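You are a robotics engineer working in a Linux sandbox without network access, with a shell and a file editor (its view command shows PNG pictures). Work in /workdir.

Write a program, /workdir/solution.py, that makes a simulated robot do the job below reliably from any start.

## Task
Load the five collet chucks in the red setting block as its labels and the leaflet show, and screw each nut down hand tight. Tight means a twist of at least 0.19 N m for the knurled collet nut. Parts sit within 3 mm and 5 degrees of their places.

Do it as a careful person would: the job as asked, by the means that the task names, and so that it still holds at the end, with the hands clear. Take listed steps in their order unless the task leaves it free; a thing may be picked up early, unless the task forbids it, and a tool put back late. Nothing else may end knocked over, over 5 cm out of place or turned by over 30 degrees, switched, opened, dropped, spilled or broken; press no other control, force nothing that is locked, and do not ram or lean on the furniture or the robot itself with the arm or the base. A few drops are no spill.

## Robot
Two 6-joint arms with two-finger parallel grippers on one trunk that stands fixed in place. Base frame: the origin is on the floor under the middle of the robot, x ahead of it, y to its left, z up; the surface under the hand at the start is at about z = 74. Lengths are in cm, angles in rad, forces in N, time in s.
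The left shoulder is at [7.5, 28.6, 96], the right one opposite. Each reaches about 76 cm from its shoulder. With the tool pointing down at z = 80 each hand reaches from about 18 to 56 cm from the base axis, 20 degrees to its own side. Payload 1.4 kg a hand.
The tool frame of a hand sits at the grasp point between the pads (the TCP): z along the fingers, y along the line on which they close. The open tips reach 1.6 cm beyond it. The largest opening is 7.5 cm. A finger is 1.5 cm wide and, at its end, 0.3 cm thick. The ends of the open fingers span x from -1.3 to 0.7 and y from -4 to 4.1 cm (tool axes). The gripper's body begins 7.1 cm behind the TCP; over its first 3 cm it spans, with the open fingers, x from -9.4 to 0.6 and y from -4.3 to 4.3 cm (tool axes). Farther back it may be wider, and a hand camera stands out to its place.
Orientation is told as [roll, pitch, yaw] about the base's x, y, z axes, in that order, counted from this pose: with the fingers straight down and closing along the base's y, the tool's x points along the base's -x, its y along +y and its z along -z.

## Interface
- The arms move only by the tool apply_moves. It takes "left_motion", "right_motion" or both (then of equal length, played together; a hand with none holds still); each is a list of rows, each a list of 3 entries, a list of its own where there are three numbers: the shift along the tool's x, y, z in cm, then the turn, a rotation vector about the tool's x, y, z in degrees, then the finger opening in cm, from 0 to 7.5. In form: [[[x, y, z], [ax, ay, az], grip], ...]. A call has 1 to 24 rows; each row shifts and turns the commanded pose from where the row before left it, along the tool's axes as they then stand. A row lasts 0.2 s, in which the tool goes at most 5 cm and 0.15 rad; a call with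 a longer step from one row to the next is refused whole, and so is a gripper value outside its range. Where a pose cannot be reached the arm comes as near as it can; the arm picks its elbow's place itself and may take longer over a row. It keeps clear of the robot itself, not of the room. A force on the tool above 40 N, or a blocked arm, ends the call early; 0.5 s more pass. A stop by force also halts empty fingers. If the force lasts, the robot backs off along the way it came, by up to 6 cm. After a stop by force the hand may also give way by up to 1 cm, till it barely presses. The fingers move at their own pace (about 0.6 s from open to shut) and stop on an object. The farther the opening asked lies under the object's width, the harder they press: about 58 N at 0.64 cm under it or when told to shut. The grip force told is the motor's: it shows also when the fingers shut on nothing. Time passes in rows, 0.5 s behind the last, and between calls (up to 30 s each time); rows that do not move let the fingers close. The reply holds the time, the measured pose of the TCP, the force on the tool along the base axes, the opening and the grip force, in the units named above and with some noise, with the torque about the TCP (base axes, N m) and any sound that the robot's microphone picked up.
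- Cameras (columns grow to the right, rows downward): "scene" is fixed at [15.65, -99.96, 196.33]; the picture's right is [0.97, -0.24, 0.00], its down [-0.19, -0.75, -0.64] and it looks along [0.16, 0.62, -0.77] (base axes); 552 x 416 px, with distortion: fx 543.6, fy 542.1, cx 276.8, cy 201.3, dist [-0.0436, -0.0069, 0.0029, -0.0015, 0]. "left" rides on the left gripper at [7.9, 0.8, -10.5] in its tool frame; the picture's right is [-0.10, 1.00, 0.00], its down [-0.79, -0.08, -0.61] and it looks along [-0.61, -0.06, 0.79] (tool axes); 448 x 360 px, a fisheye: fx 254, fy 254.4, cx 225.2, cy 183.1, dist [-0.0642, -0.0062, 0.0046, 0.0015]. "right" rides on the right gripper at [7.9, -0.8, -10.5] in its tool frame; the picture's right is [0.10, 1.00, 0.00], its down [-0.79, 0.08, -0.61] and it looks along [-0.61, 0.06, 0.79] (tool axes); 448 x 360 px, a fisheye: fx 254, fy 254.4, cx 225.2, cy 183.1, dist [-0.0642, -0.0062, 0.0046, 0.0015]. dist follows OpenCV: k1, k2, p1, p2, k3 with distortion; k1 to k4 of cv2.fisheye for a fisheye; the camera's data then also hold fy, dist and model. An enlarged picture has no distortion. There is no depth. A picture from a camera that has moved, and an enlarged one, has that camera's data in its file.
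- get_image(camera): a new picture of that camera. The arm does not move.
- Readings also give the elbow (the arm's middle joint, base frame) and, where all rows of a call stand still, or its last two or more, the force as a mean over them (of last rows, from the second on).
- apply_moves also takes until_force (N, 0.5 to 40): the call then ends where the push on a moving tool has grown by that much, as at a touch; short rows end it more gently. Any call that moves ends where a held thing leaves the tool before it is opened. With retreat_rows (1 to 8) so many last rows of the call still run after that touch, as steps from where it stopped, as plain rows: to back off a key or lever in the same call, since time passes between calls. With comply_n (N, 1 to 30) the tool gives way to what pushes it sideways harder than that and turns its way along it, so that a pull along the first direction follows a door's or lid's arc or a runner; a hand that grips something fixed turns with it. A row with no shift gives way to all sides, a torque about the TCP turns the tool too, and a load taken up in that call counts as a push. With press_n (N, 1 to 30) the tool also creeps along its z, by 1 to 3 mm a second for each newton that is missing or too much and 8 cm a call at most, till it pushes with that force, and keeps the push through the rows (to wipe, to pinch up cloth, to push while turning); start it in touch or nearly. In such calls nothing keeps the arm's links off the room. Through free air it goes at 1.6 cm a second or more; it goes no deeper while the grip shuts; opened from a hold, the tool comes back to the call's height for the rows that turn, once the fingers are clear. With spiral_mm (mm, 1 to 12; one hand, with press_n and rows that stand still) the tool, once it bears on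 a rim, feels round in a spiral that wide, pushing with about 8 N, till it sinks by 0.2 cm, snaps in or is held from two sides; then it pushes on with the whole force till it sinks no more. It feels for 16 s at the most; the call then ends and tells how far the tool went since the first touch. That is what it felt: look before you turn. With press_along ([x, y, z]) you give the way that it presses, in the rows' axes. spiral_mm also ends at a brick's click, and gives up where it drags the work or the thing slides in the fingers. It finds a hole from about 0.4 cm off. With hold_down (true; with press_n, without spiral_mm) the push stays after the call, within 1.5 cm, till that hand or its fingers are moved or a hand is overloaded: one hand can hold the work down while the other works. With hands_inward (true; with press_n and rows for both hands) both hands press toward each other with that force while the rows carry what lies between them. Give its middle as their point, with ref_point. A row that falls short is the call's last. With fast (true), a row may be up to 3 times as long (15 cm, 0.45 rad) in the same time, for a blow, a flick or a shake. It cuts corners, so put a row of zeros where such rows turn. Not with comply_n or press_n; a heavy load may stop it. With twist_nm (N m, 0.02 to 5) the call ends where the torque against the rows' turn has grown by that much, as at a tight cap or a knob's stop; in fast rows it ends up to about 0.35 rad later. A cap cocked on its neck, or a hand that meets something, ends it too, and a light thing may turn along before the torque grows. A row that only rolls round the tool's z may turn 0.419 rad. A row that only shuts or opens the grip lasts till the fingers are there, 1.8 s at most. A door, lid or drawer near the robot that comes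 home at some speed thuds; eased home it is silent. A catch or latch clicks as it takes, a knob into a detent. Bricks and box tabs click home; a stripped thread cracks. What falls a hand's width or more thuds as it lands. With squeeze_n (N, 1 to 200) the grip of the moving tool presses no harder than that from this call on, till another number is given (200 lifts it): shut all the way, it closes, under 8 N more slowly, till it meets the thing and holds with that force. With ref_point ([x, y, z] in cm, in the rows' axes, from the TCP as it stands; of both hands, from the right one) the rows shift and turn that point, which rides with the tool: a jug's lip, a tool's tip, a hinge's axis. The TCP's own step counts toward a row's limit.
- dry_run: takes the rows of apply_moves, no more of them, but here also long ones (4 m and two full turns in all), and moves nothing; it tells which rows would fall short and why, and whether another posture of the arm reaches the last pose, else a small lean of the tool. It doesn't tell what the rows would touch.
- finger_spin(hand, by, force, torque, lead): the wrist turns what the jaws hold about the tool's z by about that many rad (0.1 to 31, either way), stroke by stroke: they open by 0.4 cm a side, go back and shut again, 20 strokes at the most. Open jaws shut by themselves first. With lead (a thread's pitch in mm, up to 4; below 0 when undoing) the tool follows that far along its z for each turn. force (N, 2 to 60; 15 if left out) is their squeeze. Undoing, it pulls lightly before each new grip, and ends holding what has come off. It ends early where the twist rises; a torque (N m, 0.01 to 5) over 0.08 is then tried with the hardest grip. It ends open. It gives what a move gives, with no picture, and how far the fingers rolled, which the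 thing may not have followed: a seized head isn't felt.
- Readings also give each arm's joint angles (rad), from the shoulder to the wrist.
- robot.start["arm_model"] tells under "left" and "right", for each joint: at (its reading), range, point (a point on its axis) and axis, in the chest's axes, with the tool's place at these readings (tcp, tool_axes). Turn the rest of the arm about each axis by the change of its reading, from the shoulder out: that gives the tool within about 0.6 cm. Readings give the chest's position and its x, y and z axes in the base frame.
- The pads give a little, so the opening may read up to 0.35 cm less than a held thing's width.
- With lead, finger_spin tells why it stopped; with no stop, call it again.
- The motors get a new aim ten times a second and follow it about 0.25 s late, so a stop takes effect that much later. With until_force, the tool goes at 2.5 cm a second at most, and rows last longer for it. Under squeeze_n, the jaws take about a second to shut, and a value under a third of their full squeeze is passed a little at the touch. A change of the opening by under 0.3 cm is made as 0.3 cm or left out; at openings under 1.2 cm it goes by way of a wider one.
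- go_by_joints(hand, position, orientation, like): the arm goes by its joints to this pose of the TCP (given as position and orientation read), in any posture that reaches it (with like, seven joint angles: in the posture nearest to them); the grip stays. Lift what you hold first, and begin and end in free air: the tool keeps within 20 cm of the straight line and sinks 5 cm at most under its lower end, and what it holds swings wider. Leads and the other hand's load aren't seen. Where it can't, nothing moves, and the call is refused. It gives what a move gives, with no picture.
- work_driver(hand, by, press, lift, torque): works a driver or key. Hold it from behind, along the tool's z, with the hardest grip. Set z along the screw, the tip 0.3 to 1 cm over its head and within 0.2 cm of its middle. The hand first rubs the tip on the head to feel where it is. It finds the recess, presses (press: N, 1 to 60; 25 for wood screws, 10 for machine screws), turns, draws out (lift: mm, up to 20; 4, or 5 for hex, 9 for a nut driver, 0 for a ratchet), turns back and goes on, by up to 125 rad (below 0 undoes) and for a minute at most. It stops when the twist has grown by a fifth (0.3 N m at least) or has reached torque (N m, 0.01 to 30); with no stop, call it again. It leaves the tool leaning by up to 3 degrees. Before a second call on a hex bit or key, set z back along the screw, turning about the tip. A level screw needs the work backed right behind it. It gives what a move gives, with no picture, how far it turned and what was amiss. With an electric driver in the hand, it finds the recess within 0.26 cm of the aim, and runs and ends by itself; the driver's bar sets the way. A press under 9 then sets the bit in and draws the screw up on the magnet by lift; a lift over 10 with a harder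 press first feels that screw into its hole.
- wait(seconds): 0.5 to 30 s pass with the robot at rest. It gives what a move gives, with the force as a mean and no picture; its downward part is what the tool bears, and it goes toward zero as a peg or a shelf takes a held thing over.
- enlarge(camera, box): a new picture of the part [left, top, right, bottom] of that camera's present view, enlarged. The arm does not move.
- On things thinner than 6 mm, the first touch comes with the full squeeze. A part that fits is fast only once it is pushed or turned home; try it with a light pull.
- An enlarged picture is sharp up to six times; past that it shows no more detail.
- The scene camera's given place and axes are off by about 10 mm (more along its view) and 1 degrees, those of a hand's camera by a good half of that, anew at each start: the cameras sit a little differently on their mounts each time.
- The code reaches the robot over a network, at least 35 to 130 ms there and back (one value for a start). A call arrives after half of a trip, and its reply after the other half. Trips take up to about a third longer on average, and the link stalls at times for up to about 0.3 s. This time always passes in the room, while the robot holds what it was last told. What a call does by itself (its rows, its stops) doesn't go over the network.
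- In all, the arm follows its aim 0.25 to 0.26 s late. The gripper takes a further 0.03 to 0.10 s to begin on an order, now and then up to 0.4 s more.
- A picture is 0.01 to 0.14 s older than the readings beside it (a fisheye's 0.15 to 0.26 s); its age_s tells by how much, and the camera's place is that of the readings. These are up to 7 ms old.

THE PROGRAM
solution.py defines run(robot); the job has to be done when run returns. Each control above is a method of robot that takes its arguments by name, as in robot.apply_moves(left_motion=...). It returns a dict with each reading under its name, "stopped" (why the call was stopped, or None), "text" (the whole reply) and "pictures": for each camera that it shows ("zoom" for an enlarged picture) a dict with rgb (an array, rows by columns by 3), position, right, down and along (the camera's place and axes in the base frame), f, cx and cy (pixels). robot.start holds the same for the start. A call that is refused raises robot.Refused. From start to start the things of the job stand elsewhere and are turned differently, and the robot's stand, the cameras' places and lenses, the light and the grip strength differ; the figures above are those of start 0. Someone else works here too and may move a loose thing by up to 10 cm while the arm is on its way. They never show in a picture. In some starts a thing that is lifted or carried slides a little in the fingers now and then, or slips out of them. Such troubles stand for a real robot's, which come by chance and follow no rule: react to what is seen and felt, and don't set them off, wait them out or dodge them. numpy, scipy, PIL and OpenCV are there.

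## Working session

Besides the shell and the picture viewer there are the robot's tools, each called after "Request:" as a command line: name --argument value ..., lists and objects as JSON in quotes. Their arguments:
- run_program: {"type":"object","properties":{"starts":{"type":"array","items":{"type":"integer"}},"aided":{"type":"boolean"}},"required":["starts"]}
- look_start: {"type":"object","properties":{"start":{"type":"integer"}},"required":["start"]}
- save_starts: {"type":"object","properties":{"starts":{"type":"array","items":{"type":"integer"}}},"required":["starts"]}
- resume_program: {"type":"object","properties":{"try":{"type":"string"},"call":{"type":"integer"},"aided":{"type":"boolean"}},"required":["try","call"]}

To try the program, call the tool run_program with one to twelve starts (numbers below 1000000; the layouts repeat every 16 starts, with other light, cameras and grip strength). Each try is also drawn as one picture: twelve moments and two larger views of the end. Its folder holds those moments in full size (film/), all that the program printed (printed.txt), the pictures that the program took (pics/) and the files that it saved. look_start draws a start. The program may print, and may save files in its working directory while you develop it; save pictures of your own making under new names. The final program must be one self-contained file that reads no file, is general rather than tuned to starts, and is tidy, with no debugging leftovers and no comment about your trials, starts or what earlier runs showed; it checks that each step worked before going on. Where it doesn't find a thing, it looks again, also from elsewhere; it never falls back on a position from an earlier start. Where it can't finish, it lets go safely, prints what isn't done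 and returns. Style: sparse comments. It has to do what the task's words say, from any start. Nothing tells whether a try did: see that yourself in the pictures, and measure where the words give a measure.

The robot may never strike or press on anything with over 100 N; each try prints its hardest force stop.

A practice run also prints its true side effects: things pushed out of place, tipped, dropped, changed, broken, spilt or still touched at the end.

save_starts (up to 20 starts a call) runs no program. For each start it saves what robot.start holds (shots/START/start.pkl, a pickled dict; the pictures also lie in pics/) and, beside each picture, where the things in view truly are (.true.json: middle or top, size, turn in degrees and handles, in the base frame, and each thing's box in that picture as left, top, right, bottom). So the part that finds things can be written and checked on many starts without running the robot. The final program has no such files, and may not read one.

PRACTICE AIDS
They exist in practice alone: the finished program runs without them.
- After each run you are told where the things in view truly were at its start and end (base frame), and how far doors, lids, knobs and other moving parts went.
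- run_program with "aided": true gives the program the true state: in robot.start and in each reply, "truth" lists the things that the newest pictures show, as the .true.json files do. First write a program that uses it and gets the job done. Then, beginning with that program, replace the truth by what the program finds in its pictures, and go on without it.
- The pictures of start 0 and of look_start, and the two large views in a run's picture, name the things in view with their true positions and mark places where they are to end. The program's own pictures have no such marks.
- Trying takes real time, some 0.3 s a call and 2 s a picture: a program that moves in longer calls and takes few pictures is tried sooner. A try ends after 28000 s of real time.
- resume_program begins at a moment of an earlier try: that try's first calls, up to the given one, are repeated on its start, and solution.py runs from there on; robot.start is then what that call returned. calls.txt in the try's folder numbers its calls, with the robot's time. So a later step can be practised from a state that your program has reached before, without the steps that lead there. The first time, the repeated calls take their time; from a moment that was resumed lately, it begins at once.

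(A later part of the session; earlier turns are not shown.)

```bash
cd /workdir/dev; cat src/00_head.py src/10_arm.py src/20_view.py src/24_parts.py src/26_hand.py
```

```text
"""Loads five collet chucks in the setting block: chucks, collets, cutters, then nuts. Units: cm, rad, N."""
import contextlib
import copy
import functools
import itertools
from collections import Counter
from dataclasses import dataclass

import cv2
import numpy as np
import scipy.sparse as sparse
from scipy import ndimage
from scipy.optimize import linear_sum_assignment
from scipy.sparse.csgraph import dijkstra
from scipy.spatial import ConvexHull
from scipy.spatial.transform import Rotation

cv2.setNumThreads(1)
X, Y, Z = np.eye(3)
DOWN = np.diag([-1.0, 1.0, -1.0])


class Trouble(Exception):
    """A step did not work out."""


class NotFound(Trouble):
    """A search of the whole bench was in vain."""


class MixUp(Trouble):
    """A part is not of the size that it was taken for."""

    def __init__(self, part):
        super().__init__(f"the {part.kind} is of another size")
        self.kind = part.kind


# ---------------------------------------------------------------- geometry

def norm(v):
    return np.sqrt(np.einsum("...i,...i", v, v))


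def unit(v):
    v = np.asarray(v, float)
    return v / (norm(v)[..., None] + 1e-12)


def skew(v):
    v = np.asarray(v, float)
    k = np.zeros(v.shape[:-1] + (3, 3))
    k[..., 0, 1], k[..., 0, 2], k[..., 1, 2] = -v[..., 2], v[..., 1], -v[..., 0]
    return k - np.swapaxes(k, -1, -2)


def turn(v):
    v = np.asarray(v, float)
    a = norm(v)[..., None, None]
    k = skew(unit(v))
    return np.eye(3) + np.sin(a) * k + (1 - np.cos(a)) * (k @ k)


def about(axis, angle):
    return turn(np.multiply.outer(angle, axis))


def turn_vector(rot):
    return Rotation.from_matrix(rot).as_rotvec()


def turn_between(a, b):
    c = np.cross(a, b)
    return turn(unit(c) * np.arctan2(norm(c), np.dot(a, b)))


def frame(rot=np.eye(3), pos=(0, 0, 0)):
    rot, pos = np.asarray(rot, float), np.asarray(pos, float)
    m = np.zeros(np.broadcast_shapes(rot.shape[:-2], pos.shape[:-1]) + (4, 4))
    m[..., :3, :3], m[..., :3, 3], m[..., 3, 3] = rot, pos, 1
    return m


def inverse(m):
    rot = np.swapaxes(m[..., :3, :3], -1, -2)
    return frame(rot, -(rot @ m[..., :3, 3:])[..., 0])


def carry(m, points):
    return np.asarray(points, float) @ np.swapaxes(m[..., :3, :3], -1, -2) + m[..., None, :3, 3]


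def shifted(m, by):
    return frame(m[..., :3, :3], m[..., :3, 3] + by)


def swung(m, rot, centre):
    return frame(rot, centre - rot @ centre) @ m


def nudge(v):
    return frame(turn(v[3:]), v[:3])


def gap(a, b):
    off = inverse(a) @ b
    return np.r_[off[:3, 3], turn_vector(off[:3, :3])]


def blend(a, b, steps):
    t = np.linspace(0, 1, steps + 1)[1:, None]
    rot = a[:3, :3] @ turn(t * turn_vector(a[:3, :3].T @ b[:3, :3]))
    return frame(rot, a[:3, 3] + t * (b[:3, 3] - a[:3, 3]))


def wrap(angle, period=2 * np.pi):
    return (angle + period / 2) % period - period / 2


def heading(v):
    return np.arctan2(v[..., 1], v[..., 0])


# ---------------------------------------------------------------- arm model

UPPER, FORE, WRIST, BEND = 26.4, 25.214, 7.407, 0.2405
TIP = np.array([4.4, 0.0, 16.62])
LOW = np.array([-2.5, -1.53, BEND + 0.2, -1.535, -1.535, -2.059])
HIGH = np.array([2.5, 2.05, 3.05, 1.535, 1.535, 2.059])
PLAY = np.radians([0.125, 0, 0, 0, 0.055, 0.027])
SAG = np.radians([0, 0.053, 0.045, 0.62, 1.15, 0])
YIELD = np.radians([0.9, 0.85, 1.03, 6.3, 6.9, 7.4])
LEAN = nudge(np.array([0, 0, 0.2, 0, -0.013, 0]))
MASSES = (1.25, 0.85, 0.45, 0.35, 0.5)


class Arm:
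    """Kinematics of one arm, and what has been learnt about the errors of its readings."""

    def __init__(self, name, start):
        self.name, self.side = name, 1 if name == "left" else -1
        self.given_root = frame(pos=(6.0, 30.0 * self.side, 96.0))
        self.root = self.given_root @ LEAN
        self.offsets, self.play, self.sag = np.zeros(6), np.zeros(6), SAG.copy()
        self.read = self.pose_in(start)
        self.given_mount = inverse(self.read) @ camera_pose(start["pictures"][name])
        self.mount = self.given_mount.copy()
        self.joints = self.joints_read(self.read)
        self.width, self.grip = start[name + "_width"], 7.5
        self.load, self.hold, self.first_hold, self.pivot, self.slant = None, frame(), frame(), np.zeros(3), 0.0
        self.weight, self.lever = 0.0, np.zeros(3)
        self.aim = self.joints

    def pose_in(self, reply):
        rot = Rotation.from_euler("xyz", reply[self.name + "_orientation"]).as_matrix()
        return frame(rot @ DOWN, reply[self.name + "_position"])

    def chain(self, q):
        """Points on the six joints, their axes and the tool's pose."""
        q0, q1, q2, q3, q4, q5 = np.moveaxis(q, -1, 0)
        yaw = self.root[:3, :3] @ about(Z, q0)
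        out, side, up = np.moveaxis(yaw, -1, 0)

        def link(pitch):
            return np.sin(pitch)[..., None] * out + np.cos(pitch)[..., None] * up

        p1 = self.root[:3, 3] + 2 * out
        p2 = p1 + UPPER * link(q1)
        p3 = p2 + FORE * link(q1 + q2 - BEND)
        p4 = p3 + WRIST * link(q1 + q2 + q3)
        wrist = yaw @ about(Y, q1 + q2 + q3)
        rot = wrist @ about(X, -q4) @ about(Z, q5)
        points = np.stack([p1 - 2 * out, p1, p2, p3, p4, p4], -2)
        axes = np.stack([up, side, side, side, -wrist[..., 0], rot[..., 2]], -2)
        return points, axes, frame(rot, p4 + rot @ TIP)

    def forward(self, q):
        return self.chain(q)[2]

    def inverse(self, pose):
        """Joint angles for a pose, and their least distance from a limit (below 0: out of reach)."""
        pose = inverse(self.root) @ pose
        rot = pose[..., :3, :3]
        w = pose[..., :3, 3] - rot @ TIP
        q0 = heading(w)
        m = about(Z, -q0) @ rot
        q4 = np.arcsin(np.clip(m[..., 1, 2], -1, 1))
        pitch = np.arctan2(m[..., 0, 2], m[..., 2, 2]) % (2 * np.pi)
        r = norm(w[..., :2]) - 2 - WRIST * np.sin(pitch)
        z = w[..., 2] - WRIST * np.cos(pitch)
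        c = (r * r + z * z - UPPER ** 2 - FORE ** 2) / (2 * UPPER * FORE)
        elbow = np.arccos(np.clip(c, -1, 1))
        q1 = np.arctan2(r, z) - np.arctan2(FORE * np.sin(elbow), UPPER + FORE * np.cos(elbow))
        q = np.stack([q0, q1, elbow + BEND, pitch - q1 - elbow - BEND, q4, np.arctan2(m[..., 1, 0], m[..., 1, 1])], -1)
        return q, self.room(q)

    def joints_read(self, pose):
        return self.inverse(self.root @ inverse(self.given_root) @ pose)[0]

    def room(self, q):
        """The least distance from a limit; the wrist also keeps off the first joint's axis."""
        pitches = np.cumsum(q[..., 1:4], -1) - [0, BEND, 0]
        out = 2 + np.sin(pitches) @ [UPPER, FORE, WRIST]
        return np.minimum(np.minimum(q - self.offsets - LOW, HIGH + self.offsets - q).min(-1), (out - 5) / 10)

    def torques(self, q):
        p, axes, tool = self.chain(q)
        centres = [(p[..., k, :] + p[..., k + 1, :]) / 2 for k in (1, 2, 3)]
        centres += [p[..., 4, :] + d * tool[..., :3, 2] for d in (3, 8)]
        total = np.zeros(np.shape(q))
        for k, (centre, mass) in enumerate(zip(centres, MASSES)):
            moment = (np.cross(centre[..., None, :] - p, -0.0981 * mass * Z) * axes).sum(-1)
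            total[..., :k + 2] += moment[..., :k + 2]
        return total

    def leverage(self, q):
        """Joint torques for each newton that hangs from the point lever of the tool."""
        p, axes, tool = self.chain(q)
        return (np.cross(carry(tool, [self.lever]) - p, -0.01 * Z) * axes).sum(-1)

    def bias(self, q):
        return self.offsets + self.sag * (self.torques(q) + (self.weight and self.weight * self.leverage(q)))

    def follow(self, q):
        self.play = np.clip(self.play - (q - self.joints), -PLAY, PLAY)
        self.joints = q

    def true_joints(self, q=None, play=None):
        q, play = (self.joints, self.play) if q is None else (q, play)
        return q + self.bias(q) + play

    @property
    def tool(self):
        return self.forward(self.true_joints())

    def camera(self, q=None, play=None):
        return self.forward(self.true_joints(q, play)) @ self.mount

    def commands(self, q, weight, fresh):
        """Commands that take the soft joints through these true angles, and the readings that go with them.

        The weight borne changes to this one on the way. With fresh, what the last command was off by fades out.
        """
        t = np.linspace(0, 1, len(q))[:, None]
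        borne = self.leverage(q) * (self.weight + t * (weight - self.weight))
        readings = q - self.offsets - self.sag * (self.torques(q) + borne) - self.play
        aims = readings - YIELD * borne
        return aims + (self.aim - aims[0]) * (1 - fresh * t), readings

    def assume_free(self):
        self.aim = self.joints - YIELD * self.weight * self.leverage(self.joints)


# ---------------------------------------------------------------- pictures

def camera_pose(picture):
    u, _, vt = np.linalg.svd(np.array([picture["right"], picture["down"], picture["along"]], float).T)
    return frame(u @ vt, picture["position"])


class View:
    """An enlarged picture of a hand's camera, with the best known pose of that camera."""

    def __init__(self, picture, arm):
        self.rgb, self.f = np.ascontiguousarray(picture["rgb"]), float(picture["f"])
        self.centre = np.array([picture["cx"], picture["cy"]], float) - 0.5
        self.size = np.array(self.rgb.shape[1::-1])
        self.arm, self.width = arm, arm.width
        self.joints = arm.joints_read(camera_pose(picture) @ inverse(arm.given_mount))
        self.play = arm.play.copy()
        self.pose = arm.camera(self.joints, self.play)
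        self.fingers = finger_things(arm.tool, arm.width)

    @property
    def eye(self):
        return self.pose[:3, 3]

    @property
    def tool(self):
        return self.pose @ inverse(self.arm.mount)

    def project(self, points):
        c = (points - self.eye) @ self.pose[:3, :3]
        return c[..., :2] / np.maximum(c[..., 2:], 0.5) * self.f + self.centre

    def inside(self, uv, border=2):
        return ((uv >= border) & (uv <= self.size - 1 - border)).all(-1)

    def own_rays(self, uv):
        d = (np.asarray(uv, float) - self.centre) / self.f
        return unit(np.concatenate([d, np.ones(d.shape[:-1] + (1,))], -1))

    def rays(self, uv):
        return self.own_rays(uv) @ self.pose[:3, :3].T


def sample(image, uv):
    flat = np.ascontiguousarray(uv, np.float32).reshape(-1, 2)
    rows = np.resize(flat, (len(flat) // 1024 + 1, 1024, 2))
    out = cv2.remap(image, rows, None, cv2.INTER_LINEAR, borderMode=cv2.BORDER_REPLICATE)
    return out.reshape(-1, *image.shape[2:])[:len(flat)].reshape(uv.shape[:-1] + image.shape[2:])


def fisheye_pixels(lens, rays):
    r = norm(rays[..., :2]) + 1e-9
    a = np.arctan2(r, rays[..., 2])
    bent = a * (1 + sum(k * a ** (2 * i + 2) for i, k in enumerate(lens["dist"])))
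    return rays[..., :2] * (bent / r)[..., None] * [lens["f"], lens["fy"]] + [lens["cx"], lens["cy"]]


# ---------------------------------------------------------------- the things of the job

BENCH = 74.0
SIZES = (6, 8, 9, 10, 12)
SIGNS = list(itertools.product((-1, 1), repeat=2))

CHUCK = Shape(
    [(0, 0.3), (0.2, 0.55), (0.55, 0.55), (0.7, 0.35), (1.85, 0.35), (1.85, 0.82), (2.25, 0.82), (2.25, 0.89), (7.1, 1.6),
     (7.1, 2.3), (7.9, 2.3), (8.13, 1.9), (8.4, 1.9), (8.62, 2.3), (9.1, 2.3), (9.1, 1.33), (11.3, 1.33), (11.3, 1.38),
     (12.4, 1.38), (12.53, 1.25), (12.53, 1.1), (12.42, 1.0), (9.8, 1.0)],
    rims=[(0.1, 0.45), (1.85, 0.82), (2.25, 0.89), (7.1, 1.6), (7.12, 2.3), (9.04, 2.3), (10.3, 1.33), (12.42, 1.0), (12.42, 1.38)])
NUT = Shape([(0, 1.75), (1.98, 1.75), (2.22, 1.54), (2.22, 0.82), (1.85, 0.82), (1.85, 1.42), (0, 1.42), (0, 1.75)],
            rims=[(0.05, 1.75), (0, 1.42), (1.98, 1.75), (2.22, 1.54), (2.22, 0.82)])


def collet_shape(bore):
    return Shape([(0, 0.8), (0.2, 0.975), (3.35, 0.975), (3.35, 0.77), (3.66, 0.77), (3.66, bore + 0.08), (3.57, bore), (0, bore), (0, 0.8)],
                 rims=[(0, bore), (0, 0.8), (0.2, 0.975), (2.41, 0.975), (3.27, 0.975), (3.35, 0.77), (3.65, 0.77), (3.57, bore)])


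def cutter_shape(radius, shank, length, point):
    return Shape([(0, radius - 0.06), (0.06, radius), (shank, radius), (length - point, radius), (length, 0.01)],
                 rims=[(0.04, radius), (shank, radius), (length - point / 2, radius * (0.5 if point else 0.85))],
                 flanks=[((0.1, radius), (shank, radius)), ((shank, radius * 0.93), (length - point, radius * 0.93))])


COLLETS = {size: collet_shape(size / 20 + 0.025) for size in SIZES}
CUTTERS = {6: cutter_shape(0.3, 4.16, 9.3, 0.2), 8: cutter_shape(0.4, 4.4, 7.2, 0), 9: cutter_shape(0.45, 6.5, 10.5, 0),
           10: cutter_shape(0.5, 5.2, 8.0, 0.5), 12: cutter_shape(0.6, 5.0, 8.3, 0)}

POCKETS = [(0, y) for y in (12.8, 6.4, 0, -6.4, -12.8)]
KEYS = [(s * 2.35, y) for _, y in POCKETS for s in (-1, 1)]
BLOCK = Shape(
    boxes=[span(3.2, 16.5, (3.65, 7.65)), span(2.9, 16.4, (0.8, 3.65)), span(4, 19.4, (0, 0.8))]
    + [span(0.6, 0.75, (7.65, 8.5)) + [x, y, 0, 0, 0, 0] for x, y in KEYS]
    + [span(0.6, 0.6, (0.8, 1.4)) + [s * 2.4, t * 18.2, 0, 0, 0, 0] for s, t in SIGNS],
    rims=[(7.65, 1.62, x, y) for x, y in POCKETS],
    lines=rectangle(3.2, 16.5, 7.62, trim=0.4) + rectangle(4, 19.4, 0.8, trim=0.2) + [((-3.2, -16, 7.4), (-3.2, 16, 7.4))]
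    + [line for key in KEYS for line in rectangle(0.6, 0.65, 8.5, key, 0.1)])
RACK_HOLES = [(-3.5, -7), (-3.5, 0), (-3.5, 7), (3.5, -3.5), (3.5, 3.5)]
RACK = Shape(boxes=[span(7, 10.8, (0, 7.8))], rims=[(7.8, 1.65, x, y) for x, y in RACK_HOLES], lines=rectangle(7, 10.8, 7.8, trim=0.4))
STAND_HOLES = [(0, y) for y in (8, 4, 0, -4, -8)]
STAND = Shape(boxes=[span(2, 10, (0, 2.6))], lines=rectangle(2, 10, 2.6, trim=0.4) + rectangle(2, 10, 0.1, trim=0.4))
PEGS = [(0, y) for y in (9.2, 4.6, 0, -4.6, -9.2)]
STRIP = Shape(boxes=[span(2.2, 11.5, (0, 0.8))] + [span(0.2, 0.2, (0.8, 2.1)) + [x, y, 0, 0, 0, 0] for x, y in PEGS],
              lines=rectangle(2.2, 11.5, 0.8, trim=0.3))
LEAFLET = Shape(boxes=[span((0, 3), 23, (-1, 32))])
FIXTURES = {"block": BLOCK, "rack": RACK, "stand": STAND, "strip": STRIP}
KINDS = ("chuck", "collet", "cutter", "nut")


def new_part(kind, size, pose):
    shape = {"chuck": CHUCK, "nut": NUT}.get(kind) or {"collet": COLLETS, "cutter": CUTTERS}[kind][size]
    return Thing(kind, shape, pose, size)


# ---------------------------------------------------------------- the robot's own shape

FINGER_ROWS = [(1.45, -0.5, 0.3), (0.8, -1.0, 0.48), (0, -1.75, 0.65), (-1, -2.7, 0.9), (-2, -3.6, 1.25),
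               (-3, -4.4, 1.65), (-4.1, -5.8, 2.1), (-5.7, -9.2, 2.4)]
FINGER_BALLS = np.array([(x, t / 2, z, t / 2 + 0.05 * (1.45 - z)) for z, back, t in FINGER_ROWS
                         for x in np.linspace(back + t / 2, 0.65 - t / 2, int((0.65 - back - t) / max(0.6, t)) + 2)])
BODY_BALLS = np.array([(x, y, -8.4, 2.0) for x in np.linspace(-8.3, -0.5, 4) for y in (-3.2, -1.1, 1.1, 3.2)]
                      + [(-4.4, 0, z, 3.7) for z in (-11.5, -14.5, -17.5)]
                      + [(x, 0, -12.6, 1.3) for x in (0.5, 2.5, 4.5, 6.5)] + [(8.5, y, -12, 2.1) for y in (-0.7, 0.7)])
HAND_BALLS = np.vstack([FINGER_BALLS, FINGER_BALLS * [1, -1, 1, 1], BODY_BALLS])
OPENING = np.outer(np.repeat([0.5, -0.5, 0], [len(FINGER_BALLS), len(FINGER_BALLS), len(BODY_BALLS)]), [0, 1, 0, 0])
FINGERS = {side: Shape(boxes=[span((back - 0.4, 0.75), sorted((-0.05 * side, (t + 0.15) * side)), (z - 0.3 - t / 2, z + 0.1 + t / 3))
                              for z, back, t in FINGER_ROWS] + [span((-9.4, 0.6), sorted((-4 * side, 2.5 * side)), (-9.5, -6.3))])
           for side in (-1, 1)}
HAND = Shape(boxes=[span((-9.4, 0.6), 4.4, (-9.5, -7.1)), span((-7.3, -1.5), 2.9, (-20, -9.5)),
                    span((7, 10), 2, (-13.5, -10.3)), span((-2, 8), 0.6, (-13.2, -12))])
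LINKS = [Shape(boxes=[span(x, 3.4, (-3.4, length + 3.4))]) for x, length in ((3.4, UPPER), ((-8, 3.4), FORE), ((-10.5, 3.4), WRIST))]
TRUNK = Thing("trunk", Shape(boxes=[span((-8, 16.2), 44.3, (79.8, 86)), span((-12, -1), 5, (86, 190))]
                             + [span((1, 11), (y - 5, y + 5), (86, 100)) for y in (-30, 30)]), frame())


def hand_balls(width):
    """Balls (x, y, z, r) that make up a hand, in the tool's frame."""
    return HAND_BALLS + np.multiply.outer(width, OPENING)


def part_balls(part, hold):
    """Balls that make up a part, which has this pose in the tool's frame."""
    z, r = part.shape.outline.T
    heights = np.linspace(0.5, part.shape.length - 0.5, int(part.shape.length / 0.8) + 1)
    return np.c_[carry(hold, np.outer(heights, Z)), [r[abs(z - h) < abs(z - h).min() + 0.9].max() for h in heights]]


def arm_balls(arm, q, balls):
    """Middles and radii of the balls of a whole arm, with these riding on its tool."""
    p, axes, tool = arm.chain(q)
    _, shoulder, elbow, wrist, hand, _ = np.moveaxis(p, -2, 0)
    tube = (turn(axes[..., 2, :] * BEND) @ unit(wrist - elbow)[..., None])[..., 0]
    links = [elbow + t * (shoulder - elbow) for t in (0, 0.15, 0.3)] + [wrist - d * tube for d in range(0, 25, 4)]
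    links += [hand + t * (wrist - hand) + d * axes[..., 4, :] for t in (0, 0.6) for d in (0, 4, 7.5)]
    radii = np.pad(balls[..., 3], [(0, 0)] * (balls.ndim - 2) + [(0, len(links))], constant_values=4.4)
    return np.concatenate([carry(tool, balls[..., :3]), np.stack(links, -2)], -2), radii


def finger_things(tool, width):
    return [Thing("finger", FINGERS[side], tool @ frame(pos=side * width / 2 * Y)) for side in (-1, 1)]


def arm_things(arm, q=None):
    """An arm as things that are in the way of the other one."""
    p, axes, tool = arm.chain(arm.true_joints() if q is None else q)
    ways, side = unit(np.diff(p[1:5], axis=0)), axes[1]
    links = [Thing("link", shape, frame(np.stack([np.cross(side, way), side, way], 1), at)) for shape, at, way in zip(LINKS, p[1:], ways)]
    return finger_things(tool, arm.width) + [Thing("hand", HAND, tool)] + links


def clearance(points, radii, things, most, floor=BENCH):
    """The least gap, up to some most, between each set of balls and the bench or these things."""
    flat, radii = points.reshape(-1, 3), np.broadcast_to(radii, points.shape[:-1]).ravel()
    if not len(flat):
        return np.zeros(points.shape[:-2])
    room, reach = np.minimum(flat[:, 2] - radii - floor, most), radii + most
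    low, high = np.ascontiguousarray(flat.T) - reach, np.ascontiguousarray(flat.T) + reach
    first, last = low.min(1), high.max(1)
    for thing in things:
        a, b = thing.bounds
        if (a < last).all() and (b > first).all():
            near = np.nonzero((low[2] < b[2]) & (high[1] > a[1]) & (low[1] < b[1]) & (high[0] > a[0]) & (low[0] < b[0]))[0]
            near = near[box_distance((flat[near] - thing.pose[:3, 3]) @ thing.pose[:3, :3], thing.shape.hull) < radii[near] + np.maximum(room[near], 0)]
            if len(near):
                room[near] = np.minimum(room[near], thing.distance(flat[near]) - radii[near])
    return room.reshape(points.shape[:-1]).min(-1)
```

```bash
cd /workdir/dev; cat src/45_plan.py src/50_body.py src/65_hands.py
```

```text
# ---------------------------------------------------------------- choosing grips

STEP = np.radians(12)
SPINS = frame(about(Z, np.arange(30) * STEP))
PADS = ((-0.35, 0.2, 0.0), (-0.1, 0.85, 0.25), (0.0, 1.15, 0.9))
LEAST = {False: 0.1, True: -0.25}
SPARE, BACK, HIGH_HOVER, AWKWARD = 1.2, 5.0, 2.2, 3.5
CHUCK_WEIGHT, CHUCK_CENTRE = 4.6, 7.7


@dataclass(eq=False)
class Seat:
    """Where a part goes, what holds it there, and the heights above that where it enters and where it is let go."""
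    place: np.ndarray
    holder: Thing = None
    mouth: float = 0.0
    drop: float = 0.0

    def pose(self, height=0.0):
        return shifted(self.place, height * Z)


@dataclass(eq=False)
class Move:
    cost: float
    arm: Arm
    part: Thing
    seat: Seat
    grip: np.ndarray
    width: float
    height: float


def grip_places(kind, shape):
    """Heights at which a part may be gripped, each with its width there and a cost."""
    if kind == "chuck":
        return [(10.7, 2.72, 0), (11.6, 2.76, 0.6), (8.1, 4.55, 0.8), (5.6, 2.85, 1.5)]
    heights = {"collet": (2.6, 1.8, 3.1), "nut": (1.25, 1.55, 1.8)}.get(kind) or (min(5.6, shape.length - 1.9), shape.length - 1.2)
    return [(height, 2 * shape.radius, cost) for height, cost in zip(heights, (0, 0.4, 1.2))]


def grips_at(shape, places, lean, pad, spin=0.0, slant=0.0):
    """Tool poses in a part's frame, widths, costs and heights. Pad runs from 0 (a deep grip) to 2 (by the very tips)."""
    height, width, cost = np.transpose(places)
    x, z, more = (np.interp(pad, range(len(PADS)), column) for column in np.transpose(PADS))
    rot = about(Z, spin) @ about(X, slant) @ about(Y, -lean) @ DOWN
    poses = frame(rot, np.outer(height, Z)) @ frame(pos=-np.outer(x, X) - np.outer(z, Z))
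    width = width * np.cos(slant) + 2.2 * abs(np.sin(slant))
    balls = hand_balls(width + 0.5)
    free = shape.distance(carry(poses, balls[..., :3])) - balls[..., 3] + 0.05 * np.clip(1.45 - balls[..., 2], 0, 7)
    return poses, width, np.where(free.min(1) > 0.1, cost + more + 12 * np.square(slant), 2 * NEVER), height


@functools.cache
def grip_table(kind, shape):
    """The plain ways to grip a part."""
    rows = itertools.product(grip_places(kind, shape), np.radians(np.arange(-170, 171, 10)), range(len(PADS)))
    table = grips_at(shape, *map(np.array, zip(*rows)))
    return tuple(column[table[2] < 1.6] for column in table)


def swing_costs(kind, pose, heights):
    """A lying chuck may swing in fingers that do not hold it near its centre."""
    return 1.4 * (kind == "chuck" and pose[2, 2] < 0.5) * (abs(heights - CHUCK_CENTRE) > 1)


def backed(tool, by):
    return shifted(tool, by * unit(0.6 * Z - tool[..., :3, 2]))


def tool_costs(arm, tools, widths, lift, things, least, slack=0.0):
    """How awkward it is to close the hand in these poses and lift, or the reverse. Within slack, misses are graded."""
    out = np.full(len(tools), 2 * NEVER)
    at = np.nonzero((tools[:, 2, 2] < 0.2) & (abs(tools[:, 2, 1]) < 0.45))[0]
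    tool, free = tools[at], np.ones(len(at))
    stages = [(tool, SPARE), (backed(tool, BACK), SPARE), (shifted(tool, lift * Z), 0), (backed(tool, 2), SPARE), (shifted(tool, lift / 2 * Z), 0)]
    joints, rooms = arm.inverse(np.array([pose for pose, _ in stages]))
    room = rooms.min(0)
    for q, (_, spare) in zip(joints, stages):
        alive = np.nonzero((room > 0.02 - slack / 10) & (free > least - slack))[0]
        for some in np.array_split(alive, len(alive) // 500 + 1):
            points, radii = arm_balls(arm, q[some], hand_balls(widths[at[some]] + spare))
            over_bench = (points[..., 2] - radii).min(1) - BENCH - 0.12
            free[some] = np.minimum(free[some], clearance(points, radii, things, 1.0, BENCH - 0.6))
            free[some] = np.minimum(free[some], np.where(over_bench < 0, least + over_bench, 1))
    miss = np.maximum(10 * (0.02 - room), 0) + np.maximum(least - free, 0)
    cost = 0.5 * np.arccos(np.clip(-tool[:, 2, 2], -1, 1)) ** 2 + 8 * tool[:, 2, 1] ** 2 + 3 * (1 - free) ** 2 + 40 * np.maximum(0.25 - room, 0) ** 2
    out[at] = np.where(miss > 0, NEVER + miss, cost)
    return out


def grip_costs(arm, pose, table, lift, things, tight=False):
    """The costs of each grip of a table at each spin, for a part in this pose."""
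    tools = (pose @ SPINS @ table[0][:, None]).reshape(-1, 4, 4)
    return tool_costs(arm, tools, np.repeat(table[1], len(SPINS)), lift, things, LEAST[tight]).reshape(-1, len(SPINS))


def tight_grips(arm, part, lift, things):
    """The best grips on a part in a tight spot that a random search finds; small parts may be gripped aslant."""
    places, most = np.array(grip_places(part.kind, part.shape)), 0.33 * (part.kind in ("collet", "nut"))
    low, high = np.array([-2.97, 0, -4, -most]), np.array([2.97, 2, 4, most])
    which, values = RNG.integers(len(places), size=8000), RNG.uniform(low, high, (8000, 4))
    for spread, keep in ((0.04, 60), (0.02, 40), (0.01, 24), (0.005, 16), (0, 12)):
        chunks = [grips_at(part.shape, places[which[i:i + 1000]], *values[i:i + 1000].T) for i in range(0, len(which), 1000)]
        table = [np.concatenate(column) for column in zip(*chunks)]
        costs, fits = table[2] + swing_costs(part.kind, part.pose, table[3]), table[2] < NEVER
        costs[fits] += tool_costs(arm, part.pose @ table[0][fits], table[1][fits], lift, things, LEAST[True], 1.5)
        costs = np.where(costs > NEVER, costs - 0.9 * table[2] * fits, costs)
        best = np.argsort(costs)[:keep]
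        steps = RNG.normal(0, spread, (20, keep, 4)) * [1, 4, 1, 3] * (high - low)
        steps[0] = 0
        which, values = np.tile(which[best], 20), np.clip(values[best] + steps, low, high).reshape(-1, 4)
    return tuple(column[best] for column in table)


def lift_for(part, things):
    """How far a part has to rise to come free of what it stands in or on."""
    if not part.upright:
        return 2.0
    heights = np.arange(0, 10, 0.25)
    line = part.foot + np.outer(heights, Z)
    held = np.any([thing.distance(line) < min(part.shape.radius, 1.0) + 0.06 for thing in things], axis=0)
    return max(2.0, heights[held].max(initial=0) + 1.1)


class Planner:
    """Weighs ways to move parts among things that stand still. Whim varies the choice after a failure."""

    def __init__(self, arms, things, bench, whim=0.0):
        self.arms, self.things, self.bench, self.whim, self.known = arms, things + [TRUNK], bench, whim, {}

    def others(self, part):
        return [thing for thing in self.things if thing is not part]

    def table(self, arm, part, tight):
        if tight and (arm, part) not in self.known:
            self.known[arm, part] = tight_grips(arm, part, lift_for(part, self.others(part)), self.others(part))
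        return self.known[arm, part] if tight else grip_table(part.kind, part.shape)

    def costs(self, arm, part, pose, lift, tight=False):
        key = arm, part if tight else part.shape, pose.tobytes(), lift
            costs = grip_costs(arm, pose, self.table(arm, part, tight), lift, self.others(part), tight)
            self.known[key] = costs + self.whim * (RNG.random((len(costs), 1)) + RNG.random(len(SPINS)) + RNG.random())

    def takes(self, arm, part, tight=False, pose=None):
        pose, lift = (part.pose, lift_for(part, self.others(part))) if pose is None else (pose, 2.0)
        _, _, costs, heights = self.table(arm, part, tight)
        return self.costs(arm, part, pose, lift, tight) + (costs + swing_costs(part.kind, pose, heights))[:, None]

    def least_take(self, part, tight=False):
        return min(self.takes(arm, part, tight).min() for arm in self.arms)

    def move(self, part, seat, tight=False, pose=None):
        """The least awkward way to bring a part straight to a seat."""
        moves, lift = [], seat.mouth - seat.drop + HIGH_HOVER if seat.holder else 2.0
        for arm in self.arms:
            grips, widths, _, heights = self.table(arm, part, tight)
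            take = self.takes(arm, part, tight, pose)
            total = take.min(1)
            if total.min() < NEVER:
                total = total + self.costs(arm, part, seat.pose(seat.drop), lift, tight).min(1)
            best = total.argmin()
            moves.append(Move(total[best], arm, part, seat, SPINS[take[best].argmin()] @ grips[best], widths[best], heights[best]))
        return min(moves, key=lambda move: move.cost)

    def rests(self, part, count):
        """Free places on the bench where a part could be put down."""
        others, seats = self.others(part), []
        for _ in range(400):
            spot = np.r_[RNG.uniform(24, 54), RNG.normal(0.7 * part.middle[1], 16), BENCH]
            flat = part.kind in ("chuck", "cutter") or (part.axis[2] < 0.5 and len(seats) % 2)
            yaw = RNG.normal(np.pi, 1.0)
            pose = lying(part.shape, spot + part.shape.radius * Z, yaw) if flat else frame(pos=spot)
            balls = part_balls(part, pose)
            if beyond(self.bench, spot) < (-7 if flat else -4) and clearance(balls[:, :3], balls[:, 3], others, 3.0, 0) > 2.0:
                seats.append(Seat(pose))
                if len(seats) == count:
                    break
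        return seats

    def relay(self, part, seats, tight=False):
        """The best move to a place on the bench from which a part can go on to one of these seats."""
        best = None
        for tried, rest in enumerate(self.rests(part, 36) if self.least_take(part, tight) < NEVER else ()):
            move = self.move(part, rest, tight)
            if move.cost < NEVER:
                move.cost += min(20, *(self.move(part, seat, pose=rest.place).cost for seat in seats))
                best = move if best is None or move.cost < best.cost else best
            if best and best.cost < self.least_take(part, tight) + 1.2 + 0.2 * tried:
                break
        return best

    def turn(self, part, angle):
        """The best grip for turning a seated part by up to this angle; gives the move and the angle of one stroke."""
        grips, widths, grip_cost, heights = grip_table(part.kind, part.shape)
        options, sign = [], int(np.sign(angle))
        for arm in self.arms:
            worst = costs = self.costs(arm, part, part.pose, 0.3) + grip_cost[:, None]
            for steps in range(1, int(np.ceil(abs(angle) / STEP)) + 1):
                worst = np.maximum(worst, np.roll(costs, -sign * steps, 1))
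                grip, spin = np.unravel_index(worst.argmin(), worst.shape)
                stroke = min(steps * STEP, abs(angle))
                move = Move(worst[grip, spin] + 2 * abs(angle) / stroke, arm, part, None, SPINS[spin] @ grips[grip], widths[grip], heights[grip])
                options.append((move, sign * stroke))
        return min(options, key=lambda option: option[0].cost)


# ---------------------------------------------------------------- moving and looking

WIDE = (76, 0, 374, 230)


class Body:
    """The robot's controls, in terms of true poses."""

    def __init__(self, robot):
        self.robot, self.reply = robot, robot.start
        self.arms = [Arm(name, robot.start) for name in ("left", "right")]
        self.lens = {arm: robot.start["pictures"][arm.name] for arm in self.arms}

    def other(self, arm):
        return self.arms[arm is self.arms[0]]

    def take(self, reply):
        self.reply = reply
        for arm in self.arms:
            arm.read = arm.pose_in(reply)
            arm.follow(arm.joints_read(arm.read))
            arm.width = reply[arm.name + "_width"]
        return reply

    def wait(self, seconds=0.5):
        return self.take(self.robot.wait(seconds=seconds))

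    @staticmethod
    def paced(arm, way, speed, weight, fresh, count=None):
        """Commands and likely readings, one a row, along a list of true joint angles; it starts and ends gently."""
        q = np.vstack([arm.true_joints()] + list(way))
        q = np.vstack([np.linspace(a, b, 8, endpoint=False) for a, b in zip(q[:-1], q[1:])] + [q[-1:]])
        aims, readings = arm.commands(q, arm.weight if weight is None else weight, fresh)
        tools = arm.forward(aims)
        along = np.r_[0, np.cumsum(row_lengths(tools[:-1], tools[1:]) / np.repeat(np.broadcast_to(speed, len(way)), 8) + 1e-7)]
        count = count or int(np.ceil(along[-1] + (1.5 if along[-1] > 0.5 else 0)))
        steps = np.ones(count)
        steps[[0, -1]] = 0.4 if count > 2 else 1
        at = np.cumsum(steps) / steps.sum() * along[-1]
        rows = np.stack([np.interp(at, along, column) for column in np.hstack([aims, readings]).T], -1)
        return rows[:, :6], rows[:, 6:]

    def drive(self, ways, speed=0.95, weight=None, fresh=False, **options):
        """Runs the arms through lists of true joint angles; gives the reason if it was stopped."""
        count = max(len(self.paced(arm, way, speed, weight, fresh)[0]) for arm, way in ways.items())
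        aims, readings = {}, {}
        for arm, way in ways.items():
            aims[arm], readings[arm] = self.paced(arm, way, speed, weight, fresh, count)
            arm.weight = arm.weight if weight is None else weight
        for part in (slice(first, first + 24) for first in range(0, count, 24)):
            rows = {}
            for arm, q in aims.items():
                poses, arm.aim = arm.forward(np.vstack([arm.aim, q[part]])), q[part][-1]
                rows[arm.name + "_motion"] = [[m[:3, 3].tolist(), np.degrees(turn_vector(m[:3, :3])).tolist(), arm.grip]
                                              for m in inverse(poses[:-1]) @ poses[1:]]
            reply = self.robot.apply_moves(**rows, **options)
            stopped = reply["stopped"] or "out of reach" in reply["text"] and "out of reach"
            for arm in readings if not stopped else ():
                for q in readings[arm][part][:-2]:
                    arm.follow(q)
            self.take(reply)
            if stopped:
                for arm in aims:
                    arm.weight = max(arm.weight, 0.0)
                    arm.assume_free()
                return stopped
        return None

    def set_grip(self, arm, width, **options):
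        arm.grip = float(np.clip(width, 0, 7.5))
        return self.take(self.robot.apply_moves(**{arm.name + "_motion": [[[0, 0, 0], [0, 0, 0], arm.grip]]}, **options))

    def look(self, arm, box=WIDE):
        return View(self.robot.enlarge(camera=arm.name, box=list(box))["pictures"]["zoom"], arm)

    def look_at(self, arm, points, margin=1.0):
        """The sharpest picture that shows these points with a margin round them."""
        lens, c = self.lens[arm], carry(inverse(arm.camera()), np.reshape(points, (-1, 3)))
        flat, pad = c[:, :2] / np.maximum(c[:, 2:], 1), margin / max(c[:, 2].min(), 1)
        low, high = flat.min(0) - pad, flat.max(0) + pad
        middle, half = (low + high) / 2, max((high - low).max() / 2, 0.15)
        size = np.array(lens["rgb"].shape[1::-1])
        aim = np.clip(fisheye_pixels(lens, np.r_[middle, 1.0]), 12, size - 12)
        box = None
        for reach in np.linspace(8, 190, 92):
            box = np.r_[np.maximum(aim - reach, 0), np.minimum(aim + reach, size)]
            corners = np.array([box[[i, j]] for i in (0, 2) for j in (1, 3)])
            spans = cv2.fisheye.undistortPoints(
                corners[None], np.array([[lens["f"], 0, lens["cx"]], [0, lens["fy"], lens["cy"]], [0, 0, 1]]),
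                np.asarray(lens["dist"], float))[0]
            got = np.ptp(spans, axis=0).max() / 2
            if got >= half + abs((spans.min(0) + spans.max(0)) / 2 - middle).max():
                break
        return self.look(arm, np.round(box).astype(int).tolist())


# ---------------------------------------------------------------- safe moves and close looks

class Hands(Body):
    """Moves that keep clear of the things that are known."""

    def __init__(self, robot):
        super().__init__(robot)
        self.things = []

    def note(self, *what):
        pass

    def resting(self, *but):
        return [t for t in self.things if t not in but and all(t is not arm.load for arm in self.arms)]

    def take(self, reply):
        super().take(reply)
        for arm in self.arms:
            if arm.load:
                arm.load.pose = arm.tool @ arm.hold
        return reply

    def balls(self, arm):
        more = [part_balls(arm.load, arm.hold)] if arm.load else [hand_balls(arm.grip)] * int(abs(arm.grip - arm.width) > 0.5)
        return np.vstack([hand_balls(arm.width)] + more)

    def in_the_way(self, arm):
        other = self.other(arm)
        return self.resting() + [TRUNK] + arm_things(other) + [other.load] * bool(other.load)

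    def travel(self, arm, q, margin=2.5, keep_off=()):
        """Goes to these joint angles if there is a free way; with a heavy load it pauses at the top of the way."""
        found = route(arm, q, self.balls(arm), self.in_the_way(arm) + list(keep_off), margin)
        if found is None:
            return False
        arm.assume_free()
        way, speeds = found
        top = arm.forward(way)[:, 2, 3].argmax() + 1 if arm.weight else 0
        for leg in (slice(top), slice(top, None)):
            stopped = len(way[leg]) and self.drive({arm: way[leg]}, speeds[leg] * (0.55 if arm.weight else 1))
            if stopped:
                raise Trouble(stopped)
        return True

    def park(self, arm):
        return any(self.travel(arm, own_side(arm, PARK), margin) for margin in (2.5, 2.5, 1.0, 0.3))

    def go(self, arm, tool, later=()):
        """Goes to this pose of the tool; the other arm makes way if it has to, for that pose or for later ones."""
        q = arm.inverse(np.array([tool, *later]))[0]
        near = clearance(*arm_balls(arm, q, self.balls(arm)), arm_things(self.other(arm)), 4.0, 0).min() < 3.0
        wide = 3.8 if arm.weight else 2.5
        if near or not self.travel(arm, q[0], wide):
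            self.park(self.other(arm))
            if not any(self.travel(arm, q[0], margin) for margin in (wide, 2.0, 1.2, 1.2, 0.5)):
                raise Trouble("no free way")

    def slide(self, arm, pose, speed=0.2, **options):
        """A straight move of the tool."""
        q, room = arm.inverse(blend(arm.tool, pose, int(2 * row_lengths(arm.tool, pose)) + 1))
        stopped = "out of reach" if room.min() < min(arm.room(arm.true_joints()), 0) - 0.03 else self.drive({arm: q}, speed, **options)
        if stopped:
            raise Trouble(stopped)

    def settle(self, arm, pose, within=0.12, speed=0.2, tries=3):
        """Goes to a pose and makes up for what the soft joints fall short."""
        for _ in range(tries):
            self.slide(arm, pose, speed)
            off = gap(pose, arm.tool)
            if norm(off[:3]) < within and norm(off[3:]) < within / 5:
                break

    def look(self, arm, box=WIDE):
        view, other = super().look(arm, box), self.other(arm)
        view.fingers += arm_things(other)
        return view

    def watch(self, arm, spots, unlike=(), keep_off=(), **wishes):
        """Brings an arm's camera to where it sees these spots."""
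        things = self.in_the_way(arm) + list(keep_off)
        blockers = [t for t in self.in_the_way(arm) if t.distance(np.asarray(spots)).min() > 0.1]
        options = vantage(arm, spots, things, blockers, unlike, **wishes)
        for q in options:
            if norm(q - arm.true_joints()) < 1e-3 or self.travel(arm, q, keep_off=keep_off):
                self.note("watch", [], [], norm(arm.camera()[:3, 3] - np.mean(spots, axis=0)), np.degrees(np.arcsin(unit(arm.camera()[:3, 3] - np.mean(spots, axis=0))[2])))
                return True
        self.note("NOWATCH", [], [], len(options), arm, np.mean(spots, axis=0))
        return False
```

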